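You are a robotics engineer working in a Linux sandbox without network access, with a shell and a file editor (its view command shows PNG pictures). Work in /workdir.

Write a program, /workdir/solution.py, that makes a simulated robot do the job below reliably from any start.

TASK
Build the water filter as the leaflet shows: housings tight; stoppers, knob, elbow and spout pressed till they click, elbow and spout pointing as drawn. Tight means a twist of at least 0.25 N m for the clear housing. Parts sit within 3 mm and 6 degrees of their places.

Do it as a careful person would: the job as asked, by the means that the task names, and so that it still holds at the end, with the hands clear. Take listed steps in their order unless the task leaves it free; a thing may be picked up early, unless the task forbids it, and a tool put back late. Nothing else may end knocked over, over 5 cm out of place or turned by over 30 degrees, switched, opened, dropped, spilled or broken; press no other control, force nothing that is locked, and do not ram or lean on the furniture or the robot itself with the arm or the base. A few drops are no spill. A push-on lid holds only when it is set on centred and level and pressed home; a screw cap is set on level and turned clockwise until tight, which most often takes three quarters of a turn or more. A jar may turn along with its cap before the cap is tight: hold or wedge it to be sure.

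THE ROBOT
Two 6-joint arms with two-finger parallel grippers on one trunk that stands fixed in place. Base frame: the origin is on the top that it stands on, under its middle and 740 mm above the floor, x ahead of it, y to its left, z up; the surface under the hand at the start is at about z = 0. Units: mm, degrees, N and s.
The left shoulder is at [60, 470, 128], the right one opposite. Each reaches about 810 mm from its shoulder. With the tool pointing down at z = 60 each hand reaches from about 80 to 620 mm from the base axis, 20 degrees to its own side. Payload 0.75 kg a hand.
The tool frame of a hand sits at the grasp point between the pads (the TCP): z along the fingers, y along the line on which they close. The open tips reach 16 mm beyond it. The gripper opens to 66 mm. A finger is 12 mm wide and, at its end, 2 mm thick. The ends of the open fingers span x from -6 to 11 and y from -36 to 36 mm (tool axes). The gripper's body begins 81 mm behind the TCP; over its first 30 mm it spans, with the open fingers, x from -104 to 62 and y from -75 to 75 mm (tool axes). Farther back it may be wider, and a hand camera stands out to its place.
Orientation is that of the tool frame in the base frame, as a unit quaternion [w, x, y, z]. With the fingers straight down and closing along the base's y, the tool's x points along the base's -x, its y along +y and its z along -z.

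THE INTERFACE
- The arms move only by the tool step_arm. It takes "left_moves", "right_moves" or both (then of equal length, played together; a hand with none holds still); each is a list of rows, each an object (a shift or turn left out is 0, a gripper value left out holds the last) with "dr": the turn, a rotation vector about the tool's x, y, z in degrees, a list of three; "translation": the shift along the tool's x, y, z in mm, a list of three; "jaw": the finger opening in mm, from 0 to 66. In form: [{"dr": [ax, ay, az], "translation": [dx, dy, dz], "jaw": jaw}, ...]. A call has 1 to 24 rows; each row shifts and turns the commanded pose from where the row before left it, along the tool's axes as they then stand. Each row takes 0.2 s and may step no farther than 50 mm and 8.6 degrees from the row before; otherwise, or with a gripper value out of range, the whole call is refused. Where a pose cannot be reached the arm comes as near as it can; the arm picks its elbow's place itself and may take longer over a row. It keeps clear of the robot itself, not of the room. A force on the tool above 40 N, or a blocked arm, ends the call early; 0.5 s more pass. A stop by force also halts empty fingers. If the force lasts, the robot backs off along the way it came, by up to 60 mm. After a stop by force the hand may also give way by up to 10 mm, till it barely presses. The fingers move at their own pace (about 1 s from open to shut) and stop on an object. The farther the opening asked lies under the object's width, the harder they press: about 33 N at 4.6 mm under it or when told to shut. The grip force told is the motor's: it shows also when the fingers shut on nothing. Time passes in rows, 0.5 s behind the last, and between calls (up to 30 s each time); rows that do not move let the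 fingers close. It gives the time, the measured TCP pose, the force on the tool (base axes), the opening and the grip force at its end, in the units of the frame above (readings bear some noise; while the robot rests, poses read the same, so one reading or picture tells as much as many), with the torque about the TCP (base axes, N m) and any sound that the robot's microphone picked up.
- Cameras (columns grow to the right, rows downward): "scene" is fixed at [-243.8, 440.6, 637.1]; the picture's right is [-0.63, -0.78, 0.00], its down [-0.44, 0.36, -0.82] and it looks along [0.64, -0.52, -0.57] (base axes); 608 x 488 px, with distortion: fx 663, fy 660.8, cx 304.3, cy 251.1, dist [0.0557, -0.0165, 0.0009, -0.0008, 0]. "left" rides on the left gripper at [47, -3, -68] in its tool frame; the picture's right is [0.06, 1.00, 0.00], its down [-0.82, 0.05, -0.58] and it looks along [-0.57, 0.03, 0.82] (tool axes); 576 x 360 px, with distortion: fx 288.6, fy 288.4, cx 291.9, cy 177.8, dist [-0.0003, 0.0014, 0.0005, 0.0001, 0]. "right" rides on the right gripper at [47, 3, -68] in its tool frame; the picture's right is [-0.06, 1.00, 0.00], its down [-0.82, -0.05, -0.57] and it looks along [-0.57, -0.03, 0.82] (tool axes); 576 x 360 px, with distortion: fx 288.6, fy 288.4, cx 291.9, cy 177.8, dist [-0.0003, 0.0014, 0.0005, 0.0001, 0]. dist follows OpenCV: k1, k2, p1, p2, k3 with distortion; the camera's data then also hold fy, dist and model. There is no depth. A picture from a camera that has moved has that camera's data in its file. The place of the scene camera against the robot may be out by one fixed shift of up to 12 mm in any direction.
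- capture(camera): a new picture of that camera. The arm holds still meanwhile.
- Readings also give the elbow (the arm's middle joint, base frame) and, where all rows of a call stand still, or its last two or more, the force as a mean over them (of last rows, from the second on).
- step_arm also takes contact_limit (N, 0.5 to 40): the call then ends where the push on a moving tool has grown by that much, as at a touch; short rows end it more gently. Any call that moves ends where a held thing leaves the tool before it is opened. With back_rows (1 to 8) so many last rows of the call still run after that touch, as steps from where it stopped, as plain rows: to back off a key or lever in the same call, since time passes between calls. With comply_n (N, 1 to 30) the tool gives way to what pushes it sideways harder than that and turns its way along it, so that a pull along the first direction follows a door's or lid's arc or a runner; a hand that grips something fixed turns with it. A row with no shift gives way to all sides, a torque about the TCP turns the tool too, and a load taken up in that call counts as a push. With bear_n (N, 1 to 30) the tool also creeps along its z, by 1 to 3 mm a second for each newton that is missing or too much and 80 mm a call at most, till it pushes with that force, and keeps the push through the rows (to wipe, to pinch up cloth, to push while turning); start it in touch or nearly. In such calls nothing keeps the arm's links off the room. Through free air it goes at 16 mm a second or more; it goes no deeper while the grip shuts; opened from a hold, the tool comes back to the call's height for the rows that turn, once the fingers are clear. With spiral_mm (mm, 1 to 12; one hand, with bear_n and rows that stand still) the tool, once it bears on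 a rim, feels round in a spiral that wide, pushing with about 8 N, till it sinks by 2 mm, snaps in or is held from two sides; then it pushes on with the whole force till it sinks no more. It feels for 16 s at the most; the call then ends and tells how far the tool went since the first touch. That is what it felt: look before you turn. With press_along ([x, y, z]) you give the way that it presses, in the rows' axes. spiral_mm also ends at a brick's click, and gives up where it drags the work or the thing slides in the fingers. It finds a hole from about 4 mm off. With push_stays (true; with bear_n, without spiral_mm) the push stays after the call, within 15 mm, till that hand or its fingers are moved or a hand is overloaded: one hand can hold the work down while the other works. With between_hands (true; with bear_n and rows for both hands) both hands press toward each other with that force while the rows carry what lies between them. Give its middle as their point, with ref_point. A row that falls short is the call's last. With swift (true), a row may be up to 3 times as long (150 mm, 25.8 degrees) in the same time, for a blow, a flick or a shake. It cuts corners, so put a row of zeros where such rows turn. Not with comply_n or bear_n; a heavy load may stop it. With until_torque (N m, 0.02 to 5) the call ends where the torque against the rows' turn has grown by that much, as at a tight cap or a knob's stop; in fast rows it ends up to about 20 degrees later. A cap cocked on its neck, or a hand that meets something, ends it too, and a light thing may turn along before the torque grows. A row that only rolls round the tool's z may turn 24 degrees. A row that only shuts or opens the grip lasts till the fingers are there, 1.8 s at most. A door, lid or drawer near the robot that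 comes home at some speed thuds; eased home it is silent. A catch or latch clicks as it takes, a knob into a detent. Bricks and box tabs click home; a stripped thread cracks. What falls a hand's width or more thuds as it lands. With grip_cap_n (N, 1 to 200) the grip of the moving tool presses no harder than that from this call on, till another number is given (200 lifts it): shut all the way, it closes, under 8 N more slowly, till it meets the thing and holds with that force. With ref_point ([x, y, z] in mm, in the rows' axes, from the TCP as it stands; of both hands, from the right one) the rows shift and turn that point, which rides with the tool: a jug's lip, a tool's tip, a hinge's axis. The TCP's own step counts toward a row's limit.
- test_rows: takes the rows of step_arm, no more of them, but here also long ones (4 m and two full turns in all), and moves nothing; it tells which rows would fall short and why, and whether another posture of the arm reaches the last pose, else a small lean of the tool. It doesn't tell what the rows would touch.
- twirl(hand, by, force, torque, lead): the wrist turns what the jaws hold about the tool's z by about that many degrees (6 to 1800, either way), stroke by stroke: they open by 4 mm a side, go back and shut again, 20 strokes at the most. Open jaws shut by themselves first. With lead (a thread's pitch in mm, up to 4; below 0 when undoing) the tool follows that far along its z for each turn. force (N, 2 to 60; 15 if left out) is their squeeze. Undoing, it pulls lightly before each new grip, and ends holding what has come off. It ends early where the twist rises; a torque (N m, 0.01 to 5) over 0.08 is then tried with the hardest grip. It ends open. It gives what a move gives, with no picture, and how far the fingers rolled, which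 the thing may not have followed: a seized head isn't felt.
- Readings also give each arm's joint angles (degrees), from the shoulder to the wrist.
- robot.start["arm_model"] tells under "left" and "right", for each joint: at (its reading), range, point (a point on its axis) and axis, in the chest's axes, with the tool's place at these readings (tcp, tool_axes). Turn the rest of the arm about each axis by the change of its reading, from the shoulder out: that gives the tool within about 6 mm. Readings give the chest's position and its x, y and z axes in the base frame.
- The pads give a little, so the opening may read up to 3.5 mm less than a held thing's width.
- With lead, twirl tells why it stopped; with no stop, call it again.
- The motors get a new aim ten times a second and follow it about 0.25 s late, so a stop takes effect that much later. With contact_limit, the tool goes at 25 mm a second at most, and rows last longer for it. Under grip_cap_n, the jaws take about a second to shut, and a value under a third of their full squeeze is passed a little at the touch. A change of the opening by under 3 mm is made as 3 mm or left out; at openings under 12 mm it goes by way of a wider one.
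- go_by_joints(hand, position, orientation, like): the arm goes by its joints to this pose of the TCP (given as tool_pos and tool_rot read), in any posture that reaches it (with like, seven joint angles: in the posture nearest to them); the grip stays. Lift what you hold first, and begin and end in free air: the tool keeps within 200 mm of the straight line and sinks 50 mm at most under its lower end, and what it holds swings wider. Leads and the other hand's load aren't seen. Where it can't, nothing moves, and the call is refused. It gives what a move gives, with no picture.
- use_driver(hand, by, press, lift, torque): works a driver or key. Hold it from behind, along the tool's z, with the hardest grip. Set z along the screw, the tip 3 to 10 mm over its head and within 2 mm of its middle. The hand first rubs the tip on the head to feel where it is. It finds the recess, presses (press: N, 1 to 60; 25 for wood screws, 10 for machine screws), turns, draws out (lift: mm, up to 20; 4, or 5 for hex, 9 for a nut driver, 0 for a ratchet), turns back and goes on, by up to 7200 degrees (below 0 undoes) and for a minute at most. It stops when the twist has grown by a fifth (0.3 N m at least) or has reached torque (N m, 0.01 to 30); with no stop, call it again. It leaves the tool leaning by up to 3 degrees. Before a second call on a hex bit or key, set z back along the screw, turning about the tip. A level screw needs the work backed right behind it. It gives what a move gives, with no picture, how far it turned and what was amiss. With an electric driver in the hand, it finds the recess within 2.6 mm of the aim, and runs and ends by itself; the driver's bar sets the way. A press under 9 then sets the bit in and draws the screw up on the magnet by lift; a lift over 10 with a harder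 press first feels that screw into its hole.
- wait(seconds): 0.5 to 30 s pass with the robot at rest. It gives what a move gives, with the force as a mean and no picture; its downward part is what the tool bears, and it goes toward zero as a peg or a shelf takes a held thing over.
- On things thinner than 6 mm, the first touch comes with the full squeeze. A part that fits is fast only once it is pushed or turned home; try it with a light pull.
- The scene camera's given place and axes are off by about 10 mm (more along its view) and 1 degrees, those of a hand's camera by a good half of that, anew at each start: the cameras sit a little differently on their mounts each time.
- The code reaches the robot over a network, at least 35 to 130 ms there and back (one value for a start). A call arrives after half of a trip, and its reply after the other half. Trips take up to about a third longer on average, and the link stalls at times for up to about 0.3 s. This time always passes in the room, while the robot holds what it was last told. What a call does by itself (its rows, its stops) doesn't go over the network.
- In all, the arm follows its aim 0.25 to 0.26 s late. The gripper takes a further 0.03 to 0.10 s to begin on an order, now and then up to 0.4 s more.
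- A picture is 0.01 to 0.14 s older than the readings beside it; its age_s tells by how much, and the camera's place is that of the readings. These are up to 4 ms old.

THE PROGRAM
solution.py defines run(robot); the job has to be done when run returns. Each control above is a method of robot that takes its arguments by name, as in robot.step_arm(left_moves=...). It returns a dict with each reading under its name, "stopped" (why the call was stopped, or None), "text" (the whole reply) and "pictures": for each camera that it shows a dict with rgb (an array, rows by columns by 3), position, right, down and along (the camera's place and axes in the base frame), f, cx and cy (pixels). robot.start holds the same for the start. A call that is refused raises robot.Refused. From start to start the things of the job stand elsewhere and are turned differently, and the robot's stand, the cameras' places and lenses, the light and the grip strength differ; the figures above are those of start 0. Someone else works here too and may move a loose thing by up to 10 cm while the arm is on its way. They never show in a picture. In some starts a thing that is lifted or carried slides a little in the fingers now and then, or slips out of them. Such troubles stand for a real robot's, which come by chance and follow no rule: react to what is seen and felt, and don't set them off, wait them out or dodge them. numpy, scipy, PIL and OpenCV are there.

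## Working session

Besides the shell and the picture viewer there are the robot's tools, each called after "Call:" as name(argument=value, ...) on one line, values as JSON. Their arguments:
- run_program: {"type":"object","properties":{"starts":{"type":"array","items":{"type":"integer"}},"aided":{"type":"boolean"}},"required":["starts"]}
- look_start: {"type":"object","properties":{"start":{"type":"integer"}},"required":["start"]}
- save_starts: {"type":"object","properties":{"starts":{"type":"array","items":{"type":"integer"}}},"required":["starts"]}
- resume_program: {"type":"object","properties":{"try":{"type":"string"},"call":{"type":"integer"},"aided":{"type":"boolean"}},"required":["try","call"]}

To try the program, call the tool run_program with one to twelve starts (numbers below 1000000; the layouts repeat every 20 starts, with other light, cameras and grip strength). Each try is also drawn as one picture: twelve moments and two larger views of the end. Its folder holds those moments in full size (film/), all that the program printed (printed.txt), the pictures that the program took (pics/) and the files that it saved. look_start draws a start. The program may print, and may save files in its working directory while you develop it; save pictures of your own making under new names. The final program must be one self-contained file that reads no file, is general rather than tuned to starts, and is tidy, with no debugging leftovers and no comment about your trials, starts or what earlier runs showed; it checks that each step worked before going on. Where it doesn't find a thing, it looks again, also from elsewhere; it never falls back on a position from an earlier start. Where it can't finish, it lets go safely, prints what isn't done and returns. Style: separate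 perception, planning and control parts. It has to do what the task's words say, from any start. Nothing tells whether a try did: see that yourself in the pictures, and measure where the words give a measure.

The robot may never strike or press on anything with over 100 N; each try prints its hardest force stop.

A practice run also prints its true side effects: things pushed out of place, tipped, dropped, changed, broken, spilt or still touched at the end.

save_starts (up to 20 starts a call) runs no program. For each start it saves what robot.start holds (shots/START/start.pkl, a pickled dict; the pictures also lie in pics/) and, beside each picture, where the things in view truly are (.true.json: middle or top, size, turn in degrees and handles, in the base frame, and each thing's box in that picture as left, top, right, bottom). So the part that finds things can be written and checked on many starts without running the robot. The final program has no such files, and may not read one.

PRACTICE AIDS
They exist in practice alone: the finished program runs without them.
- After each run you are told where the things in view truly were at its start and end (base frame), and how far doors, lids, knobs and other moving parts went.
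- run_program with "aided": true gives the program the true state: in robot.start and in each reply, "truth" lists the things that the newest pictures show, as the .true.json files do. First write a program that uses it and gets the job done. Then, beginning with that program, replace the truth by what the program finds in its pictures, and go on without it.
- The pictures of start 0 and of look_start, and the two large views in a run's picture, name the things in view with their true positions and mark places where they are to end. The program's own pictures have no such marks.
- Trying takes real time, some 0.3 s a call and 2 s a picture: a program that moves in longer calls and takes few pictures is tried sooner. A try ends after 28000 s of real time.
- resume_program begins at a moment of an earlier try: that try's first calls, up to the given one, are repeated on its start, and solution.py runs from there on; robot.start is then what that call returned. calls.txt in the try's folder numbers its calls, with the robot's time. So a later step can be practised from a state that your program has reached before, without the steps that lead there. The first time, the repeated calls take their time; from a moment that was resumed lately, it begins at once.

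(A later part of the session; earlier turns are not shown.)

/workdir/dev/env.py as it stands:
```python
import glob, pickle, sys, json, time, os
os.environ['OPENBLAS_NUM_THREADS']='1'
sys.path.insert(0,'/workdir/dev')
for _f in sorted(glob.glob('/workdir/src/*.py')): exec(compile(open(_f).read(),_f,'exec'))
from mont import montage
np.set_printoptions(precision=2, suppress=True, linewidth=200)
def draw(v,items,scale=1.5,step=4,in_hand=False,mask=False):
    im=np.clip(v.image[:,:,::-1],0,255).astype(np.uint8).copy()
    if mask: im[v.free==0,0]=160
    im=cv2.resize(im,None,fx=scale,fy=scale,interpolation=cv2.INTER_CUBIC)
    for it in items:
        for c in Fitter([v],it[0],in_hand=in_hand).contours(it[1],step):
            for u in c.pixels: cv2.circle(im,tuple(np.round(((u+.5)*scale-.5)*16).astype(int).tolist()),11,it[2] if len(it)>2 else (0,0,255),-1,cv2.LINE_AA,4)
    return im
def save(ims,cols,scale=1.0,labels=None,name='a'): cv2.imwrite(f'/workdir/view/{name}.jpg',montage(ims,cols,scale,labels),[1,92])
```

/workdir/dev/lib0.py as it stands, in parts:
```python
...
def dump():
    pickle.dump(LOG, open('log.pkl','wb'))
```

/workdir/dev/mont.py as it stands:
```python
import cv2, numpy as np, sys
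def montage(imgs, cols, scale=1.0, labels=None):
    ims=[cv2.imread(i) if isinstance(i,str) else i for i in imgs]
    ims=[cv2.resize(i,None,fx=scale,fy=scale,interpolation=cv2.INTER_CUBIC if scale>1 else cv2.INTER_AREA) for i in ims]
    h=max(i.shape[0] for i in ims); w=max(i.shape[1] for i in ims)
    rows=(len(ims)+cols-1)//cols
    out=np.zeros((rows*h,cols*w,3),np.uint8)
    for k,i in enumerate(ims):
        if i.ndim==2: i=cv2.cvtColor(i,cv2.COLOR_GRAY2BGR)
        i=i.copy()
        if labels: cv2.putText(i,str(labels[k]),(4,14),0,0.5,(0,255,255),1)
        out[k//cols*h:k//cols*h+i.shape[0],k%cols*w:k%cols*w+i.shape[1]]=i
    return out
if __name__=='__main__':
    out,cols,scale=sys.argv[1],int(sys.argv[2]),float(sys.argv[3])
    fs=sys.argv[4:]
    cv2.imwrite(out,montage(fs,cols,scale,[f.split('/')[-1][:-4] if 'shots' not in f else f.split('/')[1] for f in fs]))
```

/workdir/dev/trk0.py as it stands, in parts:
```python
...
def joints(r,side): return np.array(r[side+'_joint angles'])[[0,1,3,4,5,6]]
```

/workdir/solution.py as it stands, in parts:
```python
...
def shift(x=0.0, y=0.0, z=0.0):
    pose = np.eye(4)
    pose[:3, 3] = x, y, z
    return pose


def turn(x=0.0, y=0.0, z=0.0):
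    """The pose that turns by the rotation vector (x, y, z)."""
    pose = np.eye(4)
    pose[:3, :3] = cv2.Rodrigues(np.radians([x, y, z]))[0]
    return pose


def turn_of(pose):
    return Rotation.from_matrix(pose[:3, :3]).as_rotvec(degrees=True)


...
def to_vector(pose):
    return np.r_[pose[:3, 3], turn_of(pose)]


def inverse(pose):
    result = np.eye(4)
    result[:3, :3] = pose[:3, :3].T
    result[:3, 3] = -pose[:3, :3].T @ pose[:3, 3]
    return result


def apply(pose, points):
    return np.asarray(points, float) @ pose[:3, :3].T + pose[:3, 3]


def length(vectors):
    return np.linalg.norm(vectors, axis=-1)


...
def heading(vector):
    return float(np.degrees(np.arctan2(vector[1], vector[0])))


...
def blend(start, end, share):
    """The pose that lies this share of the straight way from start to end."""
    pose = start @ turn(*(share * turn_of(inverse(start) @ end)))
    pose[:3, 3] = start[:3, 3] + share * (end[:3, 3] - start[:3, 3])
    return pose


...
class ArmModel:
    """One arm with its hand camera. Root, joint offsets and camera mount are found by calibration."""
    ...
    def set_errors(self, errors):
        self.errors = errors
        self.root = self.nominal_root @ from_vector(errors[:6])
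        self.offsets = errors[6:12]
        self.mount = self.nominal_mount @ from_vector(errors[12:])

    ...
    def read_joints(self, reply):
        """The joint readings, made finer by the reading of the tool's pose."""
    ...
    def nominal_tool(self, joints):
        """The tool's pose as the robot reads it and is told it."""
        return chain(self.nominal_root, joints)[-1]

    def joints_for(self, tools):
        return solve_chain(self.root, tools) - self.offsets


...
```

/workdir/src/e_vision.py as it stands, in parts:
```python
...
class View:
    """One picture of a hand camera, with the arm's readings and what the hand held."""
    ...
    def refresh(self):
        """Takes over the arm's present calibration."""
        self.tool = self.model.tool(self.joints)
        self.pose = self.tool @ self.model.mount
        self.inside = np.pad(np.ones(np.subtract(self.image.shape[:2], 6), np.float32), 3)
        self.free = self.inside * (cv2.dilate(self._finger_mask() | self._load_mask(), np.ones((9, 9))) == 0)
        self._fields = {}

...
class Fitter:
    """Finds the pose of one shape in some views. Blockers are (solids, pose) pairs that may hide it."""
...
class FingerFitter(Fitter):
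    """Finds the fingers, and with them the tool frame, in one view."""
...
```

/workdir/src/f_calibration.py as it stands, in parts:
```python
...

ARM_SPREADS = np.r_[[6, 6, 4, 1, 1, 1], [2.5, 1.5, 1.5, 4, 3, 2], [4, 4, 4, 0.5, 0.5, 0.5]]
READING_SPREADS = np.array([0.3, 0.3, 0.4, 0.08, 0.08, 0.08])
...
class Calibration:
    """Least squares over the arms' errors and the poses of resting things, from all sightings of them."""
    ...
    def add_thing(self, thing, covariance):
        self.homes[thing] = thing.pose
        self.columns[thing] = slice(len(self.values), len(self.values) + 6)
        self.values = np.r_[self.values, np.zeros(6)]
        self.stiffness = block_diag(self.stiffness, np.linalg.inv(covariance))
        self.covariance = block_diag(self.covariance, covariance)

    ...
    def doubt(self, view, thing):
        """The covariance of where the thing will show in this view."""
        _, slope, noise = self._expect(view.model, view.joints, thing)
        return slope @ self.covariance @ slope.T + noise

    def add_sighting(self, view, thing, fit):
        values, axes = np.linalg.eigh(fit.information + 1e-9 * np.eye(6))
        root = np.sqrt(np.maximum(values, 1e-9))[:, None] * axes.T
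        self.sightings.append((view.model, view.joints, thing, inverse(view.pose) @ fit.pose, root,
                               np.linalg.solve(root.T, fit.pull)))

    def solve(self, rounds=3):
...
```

```bash
cd /workdir && sed -i 's/\[4, 4, 4, 0.5, 0.5, 0.5\]\]/[4, 3.5, 8, 0.4, 0.4, 0.4]]/' src/f_calibration.py
cat > src/k_arm.py <<'E'


# =============================================================================
# Control, part one: moving one soft arm to true poses.
# =============================================================================

JOINT_PLAY = np.array([0.08, 0.55, 0.2, 0.1, 0.1, 0.1])
JAW_OPEN = 66.0


class Arm:
    """Sends rows to one arm, keeps track of what it was told and closes the loop on its readings."""

    def __init__(self, robot, side):
        self.robot, self.side = robot, side
        self.model = ArmModel(side, robot.start)
        self.load = None
        self.read(robot.start)
        self._forget_aim()

    def read(self, reply):
        self.reply = reply
        self.joints = self.model.read_joints(reply)
        self.jaw = float(reply[self.side + "_gripper_width"])
        self.force = np.array(reply[self.side + "_contact_force"], float)

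    def _forget_aim(self):
        self.aim, self.goal, self.leaning = self.joints.copy(), self.joints.copy(), np.zeros(6)

    @property
    def tool(self):
        return self.model.tool(self.joints)

    def look(self):
        picture = self.robot.capture(camera=self.side)["pictures"][self.side]
        return View(picture, self.model, self.joints, self.jaw, self.load)

    def send(self, rows, **options):
        """Plays rows; tells whether all of them ran."""
        for first in range(0, len(rows), 24):
            self.read(self.robot.step_arm(**{self.side + "_moves": rows[first:first + 24]}, **options))
            if self.reply["stopped"]:
                self._forget_aim()
                return False
        return True

    def _rows(self, aims, step, least=1):
        """Rows that lead the command through these joint angles."""
        rows = []
        for aim in aims:
            probe = self.model.nominal_tool(np.linspace(self.aim, aim, 7))
            moves = np.array([to_vector(inverse(a) @ b) for a, b in zip(probe, probe[1:])])
            count = 6 * max(length(moves[:, :3]).max() / step, length(moves[:, 3:]).max() / min(7.5, step))
            poses = self.model.nominal_tool(np.linspace(self.aim, aim, max(least, int(np.ceil(count))) + 1))
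            for move in (to_vector(inverse(a) @ b) for a, b in zip(poses, poses[1:])):
                rows.append({"translation": move[:3].tolist(), "dr": move[3:].tolist()})
            self.aim = aim
        return rows

    def follow(self, path, step=35.0, gain=0.6, **options):
        """Goes through joint angles, leading each joint by its play and by what it last fell short."""
        aims, last = [], self.joints
        lead = self.aim - self.goal + gain * (self.goal - self.joints) - JOINT_PLAY * self.leaning
        for goal in path:
            self.leaning = np.where(np.abs(goal - last) > 0.15, np.sign(goal - last), self.leaning)
            aims.append(goal + lead + JOINT_PLAY * self.leaning)
            self.goal = last = goal
        return self.send(self._rows(aims, step, 2 if len(path) == 1 else 1), **options)

    def glide(self, pose, step=15.0, **options):
        """Goes to a true pose in a straight line."""
        start = self.model.tool(self.goal)
        move = to_vector(inverse(start) @ pose)
        count = max(1, int(np.ceil(max(length(move[:3]) / (0.9 * step), length(move[3:]) / 6.5))))
        poses = np.array([blend(start, pose, (k + 1) / count) for k in range(count)])
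        return self.follow(self.model.joints_for(poses), step, **options)

    def settle(self, pose, point=(0, 0, 0), sideways=0.6, upward=1.2, tries=6):
        """Corrects until this point of the tool frame rests where the pose puts it."""
        for _ in range(tries):
            miss = apply(pose, point) - apply(self.tool, point)
            if length(miss[:2]) < sideways and abs(miss[2]) < upward and length(turn_of(inverse(pose) @ self.tool)) < 0.8:
                return True
            if not self.glide(pose):
                break
        return False

    def set_jaw(self, opening, force=None):
        self.send([{"jaw": float(opening)}], **({} if force is None else {"grip_cap_n": force}))
E
cat > dev/rec.py <<'E'


# ---- dev recorder ----
import pickle as _pickle, time as _time, traceback as _tb
np.set_printoptions(precision=2, suppress=True, linewidth=220)
_LOG = open('log.txt', 'w'); _VIEWS = open('views.pkl', 'wb'); _N = dict(calls=0, views=0); TRUTH = {}
def log(*a):
    print(f"[{_N['calls']}]", *a, file=_LOG); _LOG.flush()
class Rec:
    def __init__(s, robot): s._r = robot; s.start = robot.start; s.Refused = robot.Refused; s.truth = robot.start.get('truth')
    def __getattr__(s, name):
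        def call(**kw):
            r = getattr(s._r, name)(**kw); _N['calls'] += 1
            s.truth = r.get('truth')
            if name == 'capture': s.pic = list(r['pictures'].values())[0]
            else:
                extra = [l for l in r['text'].split('\n') if not l.startswith(('left_', 'right_', 'chest', 'time', 'left joints allow', 'right joints allow', 'truth'))]
                if extra or r['stopped']: log('  <<', name, {k: v for k, v in kw.items() if 'moves' not in k}, 'stopped:', r['stopped'], '|', ' | '.join(extra))
            return r
        return call
_look = Arm.look
def _rec_look(self, *a, tag='', **k):
    v = _look(self, *a, **k); v.number = _N['views']; _N['views'] += 1
    pic = dict(self.robot.pic); pic['rgb'] = cv2.imencode('.png', np.asarray(pic['rgb']))[1]
    _pickle.dump(dict(n=v.number, call=_N['calls'], tag=tag, side=self.side, pic=pic, joints=v.joints, jaw=v.jaw, errors=self.model.errors.copy(), mount0=self.model.nominal_mount, truth=self.robot.truth, load=getattr(self, 'load_tag', None)), _VIEWS); _VIEWS.flush()
    return v
Arm.look = _rec_look
def truth(robot, name, near=None):
    c = [t for t in robot.truth if name in t['name']]
    if near is not None: c.sort(key=lambda t: length(np.array(t['centre'][:len(near)]) - near))
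    return c[0] if c else None
def tstr(robot, name, near=None):
    t = truth(robot, name, near) if robot.truth else None
    return t and f"{t['name']} {t['centre']} yaw {t['yaw']} tilt {t['tilt']}"
E
cat >> dev/env.py <<'E'
def load_views(run):
    out=[]; f=open(f'/workdir/runs/{run}/views.pkl','rb')
    while True:
        try: out.append(pickle.load(f))
        except Exception: return out
_ST=pickle.load(open('/workdir/shots/0/start.pkl','rb'))
def mkview(d,errors=None,load=None):
    m=ArmModel(d['side'],_ST); m.nominal_mount=d['mount0']; m.set_errors(d['errors'] if errors is None else errors)
    pic=dict(d['pic']); pic['rgb']=cv2.imdecode(pic['rgb'],1)
    v=View(pic,m,d['joints'],d['jaw'],load); v.truth=d['truth']; v.number=d['n']; return v
E
cat > dev/x0.py <<'E'
DOWN = turn(y=180)
class Th: pass
def az(arm, p): return heading(np.array(p) - arm.model.root[:3, 3])
def aimat(arm, t, dist, yaw=0, tilt=0, roll=0, spin=0):
    R = turn(z=az(arm, t) + yaw) @ turn(y=-tilt) @ turn(x=roll) @ DOWN @ turn(z=spin)
    return shift(*(np.array(t) - apply(R, np.array([47, 0, -68]) + dist * np.array([-0.33, 0, 0.944])))) @ R
def goj(arm, pose):
    q = arm.model.joints_for(pose); assert np.isfinite(q).all() and q[4] < 124 and abs(q[5])<173, q
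    return arm.follow([q])
def calibrate(robot, arms):
    C = Calibration([a.model for a in arms]); t = truth(robot, 'filter'); b = Th(); b.pose = shift(*t['centre'][:2]) @ turn(z=t['yaw'])
    C.add_thing(b, np.diag([.3, .3, .1, .02, .02, .3]) ** 2)
    goj(arms[1], shift(300, -400, 250) @ DOWN)
    for arm in arms:
        c = b.pose[:3, 3] + [0, 0, 35]
        for k, a in enumerate([(290, 0, 15), (260, 0, 30, 0, 50), (240, 0, 12, 15, -60), (220, 0, 10, -15, 90), (210, 0, 5, 0, 0), (210, 0, 30, 10, -30)]):
            goj(arm, aimat(arm, c, *a)); v = arm.look(tag='cal')
            if k < 3:
                f = FingerFitter(v).fit(v.tool, C.doubt(v, None)); C.add_sighting(v, None, f); C.solve(); v.refresh()
            f = Fitter([v], BASE_SOLIDS).fit(b.pose, C.doubt(v, b) * 1.5)
            log('cal', round(f.score, 2), f.count, to_vector(inverse(b.pose) @ f.pose))
            if f.score > .55: C.add_sighting(v, b, f); C.solve()
        log(arm.side, np.round(arm.model.errors, 3).tolist())
        arm.glide(shift(z=90) @ arm.tool, 40)
        goj(arm, shift(300, arm.model.root[1, 3] * .8, 250) @ DOWN)
    _pickle.dump(([(a.model.errors, a.model.nominal_mount) for a in arms], b.pose), open('cal.pkl', 'wb'))
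    return b
E
cat > dev/x1.py <<'E'
def run(robot):
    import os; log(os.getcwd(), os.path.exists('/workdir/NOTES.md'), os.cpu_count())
    robot = Rec(robot); L, R = arms = [Arm(robot, s) for s in ('left', 'right')]
    b = calibrate(robot, arms); log('CAL DONE')
    for tag, t, views in (('tray', (348, 290, 10), [(330, 0, 0), (300, 40, 10)]), ('ring', (266, 290, 14), [(130, 0, 0), (130, 30, 20)]), ('stopper', (331, 231, 14), [(125, 0, 0), (125, 30, 30)]),
                          ('cart', (443, 290, 60), [(190, 20, 35), (170, 0, 5)])):
        for a in views: goj(L, aimat(L, t, *a)); L.look(tag=tag)
    goj(L, shift(300, 380, 250) @ DOWN)
    for tag, t, views in (('tray', (350, -350, 10), [(340, 0, 0), (340, 40, 15)]), ('hous', (446, -266, 110), [(170, 10, 0), (170, 0, 25), (200, -20, 45)]),
                          ('spout', (360, -394, 120), [(200, -50, 40), (190, 0, 40), (180, 30, 25), (170, 0, 0), (170, -50, 10)]), ('x', (300, -300, 10), [(300, 0, 0)]),
                          ('elbow', (353, -245, 12), [(135, 0, 15), (135, 40, 25), (140, -60, 25), (140, -100, 15)]), ('knob', (298, -312, 13), [(135, -30, 15), (135, -60, 30)]), ('catcher', (263, -390, 14), [(150, -50, 25), (150, 0, 10)])):
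        for a in views: goj(R, aimat(R, t, *a)); R.look(tag=tag)
    R.glide(shift(z=150) @ R.tool, 40)
    p = apply(b.pose, (-50, 0, DECK)); T = shift(*p) @ turn(z=26) @ DOWN
    goj(R, shift(z=120) @ T); R.set_jaw(0); R.glide(shift(z=30) @ T); R.settle(shift(z=22) @ T)
    def st(tag): log(tag, 'tool', apply(turn(z=-az(R, p)), R.tool[:3, 3] - p), 'aim', apply(turn(z=-az(R, p)), R.model.tool(R.aim)[:3, 3] - p), 'dq', R.aim - R.joints, 'f', apply(turn(z=-az(R, p)), R.force), R.reply['right_moment'], R.reply['time'])
    st('above')
    for z in (18, 14, 10, 6, 2, -2, -6, -10, -14, -6, 2, 10, 18, 30):
        R.glide(shift(z=z) @ T, gain=0); st(z)
    R.glide(shift(z=-10) @ T, step=3, gain=0, contact_limit=6); st('limit')
    R.send([{}] * 3); st('still')
    R.glide(shift(z=30) @ T, gain=0); st('up')
    R.glide(shift(z=22) @ T, gain=0); st('22')
    R.settle(shift(z=19) @ T); st('19')
    for n in (8, 8, 20, 30):
        R.send([{}] * 12, bear_n=n); st(f'bear {n}')
    R.send([{}] * 3); st('still')
    R.glide(shift(z=60) @ T, gain=0); st('up')
    R.glide(shift(z=50) @ T, gain=0); st('50')
E
cat src/*.py dev/rec.py dev/x0.py dev/x1.py > solution.py; cat > /tmp/t.py <<'E'
exec(open('dev/env.py').read()); exec(open('dev/x0.py').read())
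class Ro: start=_ST
L,R=Arm(Ro,'left'),Arm(Ro,'right')
for arm in (L,R):
    for a in [(290, 0, 15), (260, 0, 30, 0, 50), (240, 0, 12, 15, -60), (220, 0, 10, -15, 90), (210, 0, 5, 0, 0), (210, 0, 30, 10, -30)]:
        T=aimat(arm,(293,7,35),*a); print(T[:3,3],arm.model.joints_for(T))
for tag, t, views in (('tray', (350, -350, 10), [(340, 0, 0), (340, 40, 15)]), ('hous', (446, -266, 110), [(170, 10, 0), (170, 0, 25), (200, -20, 45)]),
                          ('spout', (360, -394, 120), [(200, -50, 40), (190, 0, 40), (180, 30, 25), (170, 0, 0), (170, -50, 10)]), ('x', (300, -300, 10), [(300, 0, 0)]),
                          ('elbow', (353, -245, 12), [(135, 0, 15), (135, 40, 25), (140, -60, 25), (140, -100, 15)]), ('knob', (298, -312, 13), [(135, -30, 15), (135, -60, 30)]), ('catcher', (263, -390, 14), [(150, -50, 25), (150, 0, 10)])):
    for a in views: T=aimat(R,t,*a); print(tag,T[:3,3],R.model.joints_for(T),apply(T,(-104,0,-95)))
E
python3 /tmp/t.py
```

```text
[247.91  96.59 221.14] [-63.29   1.26  91.14  -0.    72.6    0.  ]
[269.96 118.91 176.2 ] [-57.78  -7.26 113.53  -3.97  43.92  57.64]
[211.56  17.62 174.4 ] [-78.76  18.06  77.97  18.11  77.11 -80.07]
[337.37  54.27 161.35] [-49.61  24.08  70.91 -17.23  79.39 107.36]
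[277.91  36.98 162.8 ] [-63.29  22.03  72.15   0.    80.82   0.  ]
[227.08  63.26 134.74] [-74.64   2.31 111.32  23.95  41.16 -58.68]
[248.98 -83.12 221.14] [63.97  3.66 88.16  0.   73.18  0.  ]
[217.87 -79.08 176.2 ] [ 69.26  -4.97 111.02  -3.8   44.12  57.32]
[333.85 -64.25 174.4 ] [ 48.9   20.55  74.18  17.98  78.22 -79.25]
[228.52  13.7  161.35] [ 77.3   26.78  66.55 -17.11  80.87 106.52]
[278.27 -23.16 162.8 ] [63.97 24.78 67.8   0.   82.42 -0.  ]
[288.12 -79.53 134.74] [ 53.01   4.45 108.58  23.45  41.57 -57.81]
tray [ 289.75 -374.93  262.96] [ 22.48 -20.63 104.36  -0.    96.27   0.  ] [ 385.85 -335.16  357.96]
tray [ 290.65 -463.91  237.47] [-10.88 -28.28 116.42  14.37  87.55 -73.44] [ 325.7  -396.63  356.15]
hous [ 438.82 -271.58  202.48] [ 27.64  13.35  77.38   0.    89.26 -10.21] [ 520.93 -207.76  297.48]
hous [ 404.15 -288.12  189.97] [ 27.86  -9.16 111.23   0.    52.92  -0.  ] [ 451.99 -262.83  320.02]
hous [ 348.07 -279.51  181.98] [ 49.12 -21.53 132.2  -44.54  41.68  68.13] [ 354.38 -278.64  322.7 ]
spout [ 285.2  -340.09  200.33] [ 59.43 -21.12 125.82 -40.26  82.07 103.46] [ 300.29 -350.96  339.95]
spout [ 278.95 -414.53  195.21] [ 14.22 -52.72 144.49   0.    48.23  -0.  ] [ 296.99 -409.96  334.84]
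spout [ 321.07 -431.87  207.13] [ -5.9  -29.76 125.52  20.35  68.87 -54.94] [ 359.85 -394.14  337.18]
spout [ 351.18 -396.23  212.48] [ 14.22 -11.09 105.25   0.    85.84  -0.  ] [ 451.99 -370.69  307.48]
spout [ 339.7  -379.37  209.49] [ 23.79 -15.78 110.92  -8.75  79.88  60.74] [ 409.41 -429.61  321.11]
x [ 257.57 -330.06  225.2 ] [ 35.31 -22.21 112.89  -0.    89.33   0.  ] [ 342.43 -269.94  320.2 ]
elbow [ 342.68 -252.93   70.05] [ 37.52  -0.98 124.59  -0.    41.4    0.  ] [ 402.85 -206.72  188.73]
elbow [ 348.05 -267.36   66.91] [ 24.02  -0.75 127.83  30.73  41.67 -74.71] [ 359.74 -214.53  196.96]
elbow [ 328.61 -234.91   70.49] [ 54.51   4.25 120.56 -30.83  53.45  95.27] [ 378.61 -255.6   200.54]
elbow [ 345.68 -230.96   74.18] [ 47.42  12.25 105.86 -15.24  67.82 116.41] [ 380.74 -298.24  192.86]
knob [ 285.01 -312.81   71.05] [ 41.6  -14.22 138.65 -13.17  44.42  46.55] [ 360.73 -308.08  189.73]
knob [ 273.28 -299.72   65.7 ] [ 60.02  -7.63 138.09 -38.    54.16 110.47] [ 311.4  -318.66  199.97]
catcher [ 233.67 -374.08   79.65] [ 53.85 -27.28 149.85 -29.73  57.63  98.56] [ 281.23 -399.89  209.7 ]
catcher [ 248.82 -395.59   86.05] [ 21.51 -30.37 147.     0.    53.37  -0.  ] [ 328.76 -364.09  197.66]
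```

```bash
cd /workdir && ls -la . src dev runs && wc -l src/*.py dev/*.py
```

```text
.:
total 84
drwxr-xr-x  9 agent agent  4096 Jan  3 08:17 .
drwxr-xr-x 22 root  root   4096 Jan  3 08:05 ..
drwxr-xr-x  2 agent agent  4096 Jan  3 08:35 dev
drwxr-xr-x  2 agent agent  4096 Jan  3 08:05 pics
drwxr-xr-x 10 agent agent  4096 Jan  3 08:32 runs
drwxr-xr-x 22 agent agent  4096 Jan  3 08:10 shots
-rw-r--r--  1 agent agent 43139 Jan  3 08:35 solution.py
drwxr-xr-x  2 agent agent  4096 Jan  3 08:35 src
drwxr-xr-x  3 agent agent  4096 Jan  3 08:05 start0
drwxr-xr-x  2 agent agent  4096 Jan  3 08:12 view

dev:
total 68
drwxr-xr-x 2 agent agent 4096 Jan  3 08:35 .
drwxr-xr-x 9 agent agent 4096 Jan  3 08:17 ..
-rw-r--r-- 1 agent agent 1458 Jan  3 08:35 env.py
-rw-r--r-- 1 agent agent 2182 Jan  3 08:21 fitbase.py
-rw-r--r-- 1 agent agent 1728 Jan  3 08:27 fitfinger.py
-rw-r--r-- 1 agent agent 2305 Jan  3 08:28 fitfinger2.py
-rw-r--r-- 1 agent agent 1953 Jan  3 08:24 fitkin.py
-rw-r--r-- 1 agent agent 1424 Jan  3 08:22 fitkin2.py
-rw-r--r-- 1 agent agent 1204 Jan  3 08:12 kin0.py
-rw-r--r-- 1 agent agent 2181 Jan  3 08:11 lib0.py
-rw-r--r-- 1 agent agent  918 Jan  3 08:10 mont.py
-rw-r--r-- 1 agent agent 1981 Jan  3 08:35 rec.py
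-rw-r--r-- 1 agent agent 3288 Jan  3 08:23 sfm.py
-rw-r--r-- 1 agent agent 5593 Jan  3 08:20 trk0.py
-rw-r--r-- 1 agent agent 1716 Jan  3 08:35 x0.py
-rw-r--r-- 1 agent agent 2294 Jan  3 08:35 x1.py

runs:
total 40
drwxr-xr-x 10 agent agent 4096 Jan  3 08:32 .
drwxr-xr-x  9 agent agent 4096 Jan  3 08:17 ..
drwxr-xr-x  3 agent agent 4096 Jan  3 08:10 002_start1
drwxr-xr-x  4 agent agent 4096 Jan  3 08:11 003_start0
drwxr-xr-x  4 agent agent 4096 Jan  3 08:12 004_start0
drwxr-xr-x  4 agent agent 4096 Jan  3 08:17 005_start11
drwxr-xr-x  4 agent agent 4096 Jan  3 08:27 006_start11
drwxr-xr-x  4 agent agent 4096 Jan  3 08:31 007_start11
drwxr-xr-x  4 agent agent 4096 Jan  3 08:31 007_start6
drwxr-xr-x  4 agent agent 4096 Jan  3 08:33 008_start11

src:
total 60
drwxr-xr-x 2 agent agent  4096 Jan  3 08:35 .
drwxr-xr-x 9 agent agent  4096 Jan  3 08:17 ..
-rw-r--r-- 1 agent agent  2395 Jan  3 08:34 a_geometry.py
-rw-r--r-- 1 agent agent  6824 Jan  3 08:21 b_shapes.py
-rw-r--r-- 1 agent agent  1527 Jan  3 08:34 c_parts.py
-rw-r--r-- 1 agent agent  4711 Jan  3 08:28 d_kinematics.py
-rw-r--r-- 1 agent agent 13199 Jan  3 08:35 e_vision.py
-rw-r--r-- 1 agent agent  4416 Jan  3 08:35 f_calibration.py
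-rw-r--r-- 1 agent agent  4076 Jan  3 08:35 k_arm.py
   92 src/a_geometry.py
  136 src/b_shapes.py
   32 src/c_parts.py
  100 src/d_kinematics.py
  260 src/e_vision.py
   88 src/f_calibration.py
   89 src/k_arm.py
   25 dev/env.py
   29 dev/fitbase.py
   25 dev/fitfinger.py
   26 dev/fitfinger2.py
   26 dev/fitkin.py
   16 dev/fitkin2.py
   25 dev/kin0.py
   46 dev/lib0.py
   17 dev/mont.py
   34 dev/rec.py
   59 dev/sfm.py
   98 dev/trk0.py
   27 dev/x0.py
   29 dev/x1.py
 1279 total
```

```bash
cd /workdir && cat src/a_geometry.py src/b_shapes.py src/c_parts.py src/d_kinematics.py
```

```text
import cv2
import numpy as np
from scipy.linalg import block_diag
from scipy.spatial.transform import Rotation

# =============================================================================
# Geometry. A pose is a 4 x 4 matrix; lengths are in mm and angles in degrees.
# =============================================================================

UP = np.array([0.0, 0.0, 1.0])


def shift(x=0.0, y=0.0, z=0.0):
    pose = np.eye(4)
    pose[:3, 3] = x, y, z
    return pose


def turn(x=0.0, y=0.0, z=0.0):
    """The pose that turns by the rotation vector (x, y, z)."""
    pose = np.eye(4)
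    pose[:3, :3] = cv2.Rodrigues(np.radians([x, y, z]))[0]
    return pose


def turn_of(pose):
    return Rotation.from_matrix(pose[:3, :3]).as_rotvec(degrees=True)


def from_vector(vector):
    """The pose for three shifts followed by three turns."""
    pose = turn(*vector[3:6])
    pose[:3, 3] = vector[:3]
    return pose


def to_vector(pose):
    return np.r_[pose[:3, 3], turn_of(pose)]


def inverse(pose):
    result = np.eye(4)
    result[:3, :3] = pose[:3, :3].T
    result[:3, 3] = -pose[:3, :3].T @ pose[:3, 3]
    return result


def apply(pose, points):
    return np.asarray(points, float) @ pose[:3, :3].T + pose[:3, 3]


def length(vectors):
    return np.linalg.norm(vectors, axis=-1)


def unit(vectors):
    vectors = np.asarray(vectors, float)
    return vectors / np.maximum(length(vectors), 1e-12)[..., None]


def wrap(angle):
    return (angle + 180.0) % 360.0 - 180.0


def heading(vector):
    return float(np.degrees(np.arctan2(vector[1], vector[0])))


def angle_between(a, b):
    return float(np.degrees(np.arccos(np.clip(unit(a) @ unit(b), -1.0, 1.0))))


def blend(start, end, share):
    """The pose that lies this share of the straight way from start to end."""
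    pose = start @ turn(*(share * turn_of(inverse(start) @ end)))
    pose[:3, 3] = start[:3, 3] + share * (end[:3, 3] - start[:3, 3])
    return pose


def from_axes(x, y, z, origin):
    pose = np.eye(4)
    u, _, vt = np.linalg.svd(np.column_stack([x, y, z]))
    pose[:3, :3] = u @ vt
    pose[:3, 3] = origin
    return pose


def carry_motion(pose):
    """The matrix that carries a small motion (three shifts, three turns) out of this pose's frame."""
    matrix = np.kron(np.eye(2), pose[:3, :3])
    matrix[:3, 3:] = np.radians(np.cross(pose[:3, 3], pose[:3, :3].T).T)
    return matrix


# =============================================================================
# Shapes: solids, the outlines that they show to an eye, and what they hide.
# =============================================================================

class Cylinder:
    """A cylinder from end a to end b. It may show its rims ("a", "b") and its sides ("s").

    With a bore it is a tube; "A" and "B" are then the bore's rims. Only a tube that
    is open can be seen through. A soft rim "b" is rounded and shows only against the background.
    """

    def __init__(self, a, b, radius, shows="abs", bore=0.0, is_open=False, soft=0.0, hides=True):
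        self.a, self.b = np.array(a, float), np.array(b, float)
        self.radius, self.bore, self.shows = radius, bore, shows
        self.is_open, self.soft, self.hides = is_open, soft, hides
        self.height = length(self.b - self.a)
        self.axis = (self.b - self.a) / self.height
        self.u = unit(np.cross(self.axis, np.eye(3)[np.argmin(np.abs(self.axis))]))
        self.v = np.cross(self.axis, self.u)

    def _circle(self, middle, radius, spacing):
        angles = np.linspace(0, 2 * np.pi, max(12, int(2 * np.pi * radius / spacing)), endpoint=False)
        cos, sin = np.cos(angles)[:, None], np.sin(angles)[:, None]
        return middle + radius * (cos * self.u + sin * self.v), cos * self.v - sin * self.u

    def outline(self, eye, spacing):
        rims = {"a": (self.a, self.radius), "b": (self.b, self.radius),
                "A": (self.a, self.bore), "B": (self.b, self.bore)}
        pieces = []
        for name in filter(rims.get, self.shows):
            points, tangents = self._circle(*rims[name], spacing)
            if name == "b" and self.soft:
                points, tangents = rounded(points, tangents, unit(points - self.b), self.axis, self.soft, eye)
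            pieces.append((points, tangents))
        across = eye - self.a - ((eye - self.a) @ self.axis) * self.axis
        if "s" in self.shows and length(across) > 1.05 * self.radius:
            cos = self.radius / length(across)
            count = max(1, int(self.height / spacing))
            along = self.a + np.outer((np.arange(count) + 0.5) / count, self.b - self.a)
            for sign in (-1, 1):
                out = cos * unit(across) + sign * np.sqrt(1 - cos ** 2) * np.cross(self.axis, unit(across))
                pieces.append((along + self.radius * out, np.tile(self.axis, (count, 1))))
        return pieces

    def _within(self, radius, start, rays):
        """The stretch of each ray that lies within this radius of the axis."""
        flat_start = start - (start @ self.axis) * self.axis
        flat = rays - np.outer(rays @ self.axis, self.axis)
        a, b = (flat * flat).sum(1) + 1e-12, flat @ flat_start
        root = np.sqrt(np.maximum(b * b - a * (flat_start @ flat_start - radius ** 2), 0.0))
        return (-b - root) / a, (-b + root) / a

    def blocks(self, eye, points, grow):
        start, rays = eye - self.a, points - eye
        rise = rays @ self.axis + 1e-12
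        ends = (np.array([[-grow], [self.height + grow]]) - start @ self.axis) / rise
        near, far = self._within(self.radius + grow, start, rays)
        near = np.maximum(np.maximum(near, ends.min(0)), 0.0)
        far = np.minimum(np.minimum(far, ends.max(0)), 1.0)
        blocked = far > near
        if self.is_open:
            hole_near, hole_far = self._within(self.bore - grow, start, rays)
            blocked &= (near < hole_near) | (far > hole_far)
        return blocked

    def distance(self, points):
        along = (points - self.a) @ self.axis
        radial = length(points - self.a - along[..., None] * self.axis) - self.radius
        beyond = np.abs(along - self.height / 2) - self.height / 2
        outside = np.hypot(np.maximum(radial, 0), np.maximum(beyond, 0))
        return outside + np.minimum(np.maximum(radial, beyond), 0)


class Box:
    """A box between two corners. It may show its top ("t"), foot ("f") and upright ("u") edges."""

    def __init__(self, low, high, shows="tfu", soft=0.0, hides=True):
        self.low, self.high = np.array(low, float), np.array(high, float)
        self.shows, self.soft, self.hides = shows, soft, hides

    def outline(self, eye, spacing):
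        (x0, y0, z0), (x1, y1, z1) = self.low, self.high
        corners = [(x0, y0), (x1, y0), (x1, y1), (x0, y1)]
        faces = np.array([(0, -1, 0), (1, 0, 0), (0, 1, 0), (-1, 0, 0)], float)
        pieces = []
        for k, (here, there) in enumerate(zip(corners, corners[1:] + corners[:1])):
            edges = {"t": ((*here, z1), (*there, z1), UP), "f": ((*here, z0), (*there, z0), -UP),
                     "u": ((*here, z0), (*here, z1), faces[k - 1])}
            for start, end, other_face in map(edges.get, self.shows):
                piece = straight_piece(start, end, spacing)
                pieces.append(rounded(*piece, faces[k], other_face, self.soft, eye) if self.soft else piece)
        return pieces

    def blocks(self, eye, points, grow):
        rays = points - eye + 1e-12
        first, second = (self.low - grow - eye) / rays, (self.high + grow - eye) / rays
        near, far = np.minimum(first, second).max(1), np.maximum(first, second).min(1)
        return np.minimum(far, 1.0) > np.maximum(near, 0.0)

    def distance(self, points):
        beyond = np.maximum(self.low - points, points - self.high)
        return length(np.maximum(beyond, 0)) + np.minimum(beyond.max(-1), 0)


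def straight_piece(start, end, spacing):
    start, end = np.array(start, float), np.array(end, float)
    count = max(1, int(length(end - start) / spacing))
    return (start + np.outer((np.arange(count) + 0.5) / count, end - start),
            np.tile(unit(end - start), (count, 1)))


def rounded(points, tangents, face, other_face, radius, eye):
    """The silhouette of an edge between two faces that is rounded by this radius."""
    core = points - radius * (face + other_face)
    out = unit(np.cross(tangents, core - eye))
    out *= np.sign((out * (face + other_face)).sum(1))[:, None]
    on_edge = ((out * face).sum(1) > -0.03) & ((out * other_face).sum(1) > -0.03)
    return (core + radius * out)[on_edge], tangents[on_edge]


def hidden_by(solids, eye, points, grow):
    hidden = np.zeros(len(points), bool)
    for solid in solids:
        if solid.hides:
            hidden |= solid.blocks(eye, points, grow - 0.3 * solid.soft)
    return hidden


def outline_of(solids, eye, spacing):
    """Points and tangents of the edges of these solids that the eye can see."""
    pieces = [piece for solid in solids for piece in solid.outline(eye, spacing)]
    points, tangents = (np.vstack(column) for column in zip(*pieces))
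    seen = ~hidden_by(solids, eye, points, -0.15)
    return points[seen], tangents[seen]


# =============================================================================
# The kit: shapes of the parts, each about its own foot, and their seats on the base.
# =============================================================================

def post(x, y, low, high, radius, shows="abs", **options):
    return Cylinder((x, y, low), (x, y, high), radius, shows, **options)


TRAY_TOP = 4.0
DECK = 32.0
NECK_TOP = 48.0
NECKS = [(-95.0, 35.0), (0.0, 35.0), (95.0, 35.0)]
INLET, VALVE, FRAME, OUTLET = [(x, -44.0) for x in (-118.0, -52.0, 30.0, 118.0)]

BASE_SOLIDS = ([Box((-150, -75, 2), (150, 75, DECK), "tu", soft=3.0)]
               + [post(*neck, DECK, NECK_TOP, 21, soft=1.9) for neck in NECKS]
               + [post(*neck, NECK_TOP, 65, 5, "bs", soft=2.5) for neck in NECKS]
               + [post(*INLET, DECK, 44.5, 11, "absB", bore=5), post(*VALVE, DECK, 36.3, 12.1),
                  post(*VALVE, 36.3, 47, 3.5, ""), post(*OUTLET, DECK, 50.5, 13, "bB", bore=6.6)])

SOLIDS = {
    "base": BASE_SOLIDS,
    "ring": [post(0, 0, 0, 5, 26, "absAB", bore=21.6, is_open=True)],
    "cartridge": [post(0, 0, 0, 4, 17, "as"), post(0, 0, 4, 90, 16, "absB", bore=5.5)],
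    "stopper": [post(0, 0, 0, 8, 5, ""), post(0, 0, 8, 18, 12, "abs", soft=1.0)],
    "housing": [post(0, 0, 0, 12, 26, "as"), post(0, 0, 12, 112, 25, "s"), post(0, 0, 112, 120, 26, "abs"),
                post(0, 0, 120, 136, 18, "abs")],
    "knob": [post(0, 0, 0, 18, 15, "abs", soft=1.0)],
    "catcher": [Box((-35, -23, 0), (35, 23, 20))],
}


# =============================================================================
# Kinematics: where a hand truly is for given joint readings, and the reverse.
# =============================================================================

JOINT_AXES = (2, 1, 1, 2, 1, 2)
JOINT_SHIFTS = np.array([(0, 0, 0), (0, 0, 0), (60, 0, 300), (0, 0, 200), (0, 0, 100), (0, 0, 199.7)])
REAL_JOINTS = [0, 1, 3, 4, 5, 6]


def chain(root, joints):
    """The poses of the six links (the last is the tool) for one or many rows of joint angles."""
    joints = np.radians(joints)
    poses = []
    for k, axis in enumerate(JOINT_AXES):
        link = np.tile(shift(*JOINT_SHIFTS[k]), joints.shape[:-1] + (1, 1))
        i, j = (axis + 1) % 3, (axis + 2) % 3
        link[..., i, i] = link[..., j, j] = np.cos(joints[..., k])
        link[..., j, i] = np.sin(joints[..., k])
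        link[..., i, j] = -link[..., j, i]
        poses.append((poses[-1] if poses else root) @ link)
    return poses


def solve_chain(root, tools):
    """Joint angles (elbow up, wrist bent down) for tool poses; not a number where out of reach."""
    tools = inverse(root) @ tools
    upper, fore, hand = length(JOINT_SHIFTS[2]), JOINT_SHIFTS[3:5, 2].sum(), JOINT_SHIFTS[5, 2]
    crank = np.arctan2(JOINT_SHIFTS[2, 0], JOINT_SHIFTS[2, 2])
    wrist = tools[..., :3, 3] - hand * tools[..., :3, 2]
    span = length(wrist)
    span = np.where((span < upper + fore) & (span > 50), span, np.nan)
    waist = np.arctan2(wrist[..., 1], wrist[..., 0])
    shoulder = (np.arctan2(length(wrist[..., :2]), wrist[..., 2]) - crank
                - np.arccos((upper ** 2 + span ** 2 - fore ** 2) / (2 * upper * span)))
    elbow = np.pi + crank - np.arccos((upper ** 2 + fore ** 2 - span ** 2) / (2 * upper * fore))
    zero = np.zeros_like(waist)
    forearm = chain(np.eye(4), np.degrees(np.stack([waist, shoulder, elbow, zero, zero, zero], -1)))[2]
    rest = np.swapaxes(forearm[..., :3, :3], -1, -2) @ tools[..., :3, :3]
    return np.degrees(np.stack([waist, shoulder, elbow, np.arctan2(rest[..., 1, 2], rest[..., 0, 2]),
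                                np.arccos(np.clip(rest[..., 2, 2], -1, 1)),
                                np.arctan2(rest[..., 2, 1], -rest[..., 2, 0])], -1))


class ArmModel:
    """One arm with its hand camera. Root, joint offsets and camera mount are found by calibration."""

    def __init__(self, side, start):
        data = start["arm_model"][side]
        sense = np.sign(data["axis"][0][2])
        self.side = side
        self.signs = np.array([sense, 1, 1, sense, 1, sense])
        self.limits = np.sort(np.array(data["range"])[REAL_JOINTS] * self.signs[:, None], axis=1)
        self.nominal_root = shift(*np.round(np.add(start["chest position"], data["point"][1])))
        self.nominal_mount = inverse(self.read_tool(start)) @ given_camera_pose(start["pictures"][side])
        self.set_errors(np.zeros(18))

    def set_errors(self, errors):
        self.errors = errors
        self.root = self.nominal_root @ from_vector(errors[:6])
        self.offsets = errors[6:12]
        self.mount = self.nominal_mount @ from_vector(errors[12:])

    def read_tool(self, reply):
        pose = shift(*reply[self.side + "_tool_pos"])
        pose[:3, :3] = Rotation.from_quat(np.roll(reply[self.side + "_tool_rot"], -1)).as_matrix()
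        return pose

    def read_joints(self, reply):
        """The joint readings, made finer by the reading of the tool's pose."""
        joints = np.array(reply[self.side + "_joint angles"])[REAL_JOINTS] * self.signs
        links = chain(self.nominal_root, joints)
        weights = np.repeat([1 / 0.15, 1 / 0.05], 3)
        slope = joint_motions(links, links[-1]) * weights[:, None]
        miss = to_vector(inverse(links[-1]) @ self.read_tool(reply)) * weights
        return joints + np.linalg.solve(slope.T @ slope + np.eye(6) / 0.035 ** 2, slope.T @ miss)

    def links(self, joints):
        return chain(self.root, joints + self.offsets)

    def tool(self, joints):
        return self.links(joints)[-1]

    def nominal_tool(self, joints):
        """The tool's pose as the robot reads it and is told it."""
        return chain(self.nominal_root, joints)[-1]

    def joints_for(self, tools):
        return solve_chain(self.root, tools) - self.offsets


def joint_motions(links, frame):
    """Columns: the small motion, in this frame, that one degree of each joint gives the hand."""
    return np.column_stack([carry_motion(inverse(frame) @ link)[:, 3 + axis]
                            for link, axis in zip(links, JOINT_AXES)])


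def given_camera_pose(picture):
    return from_axes(picture["right"], picture["down"], picture["along"], picture["position"])
```

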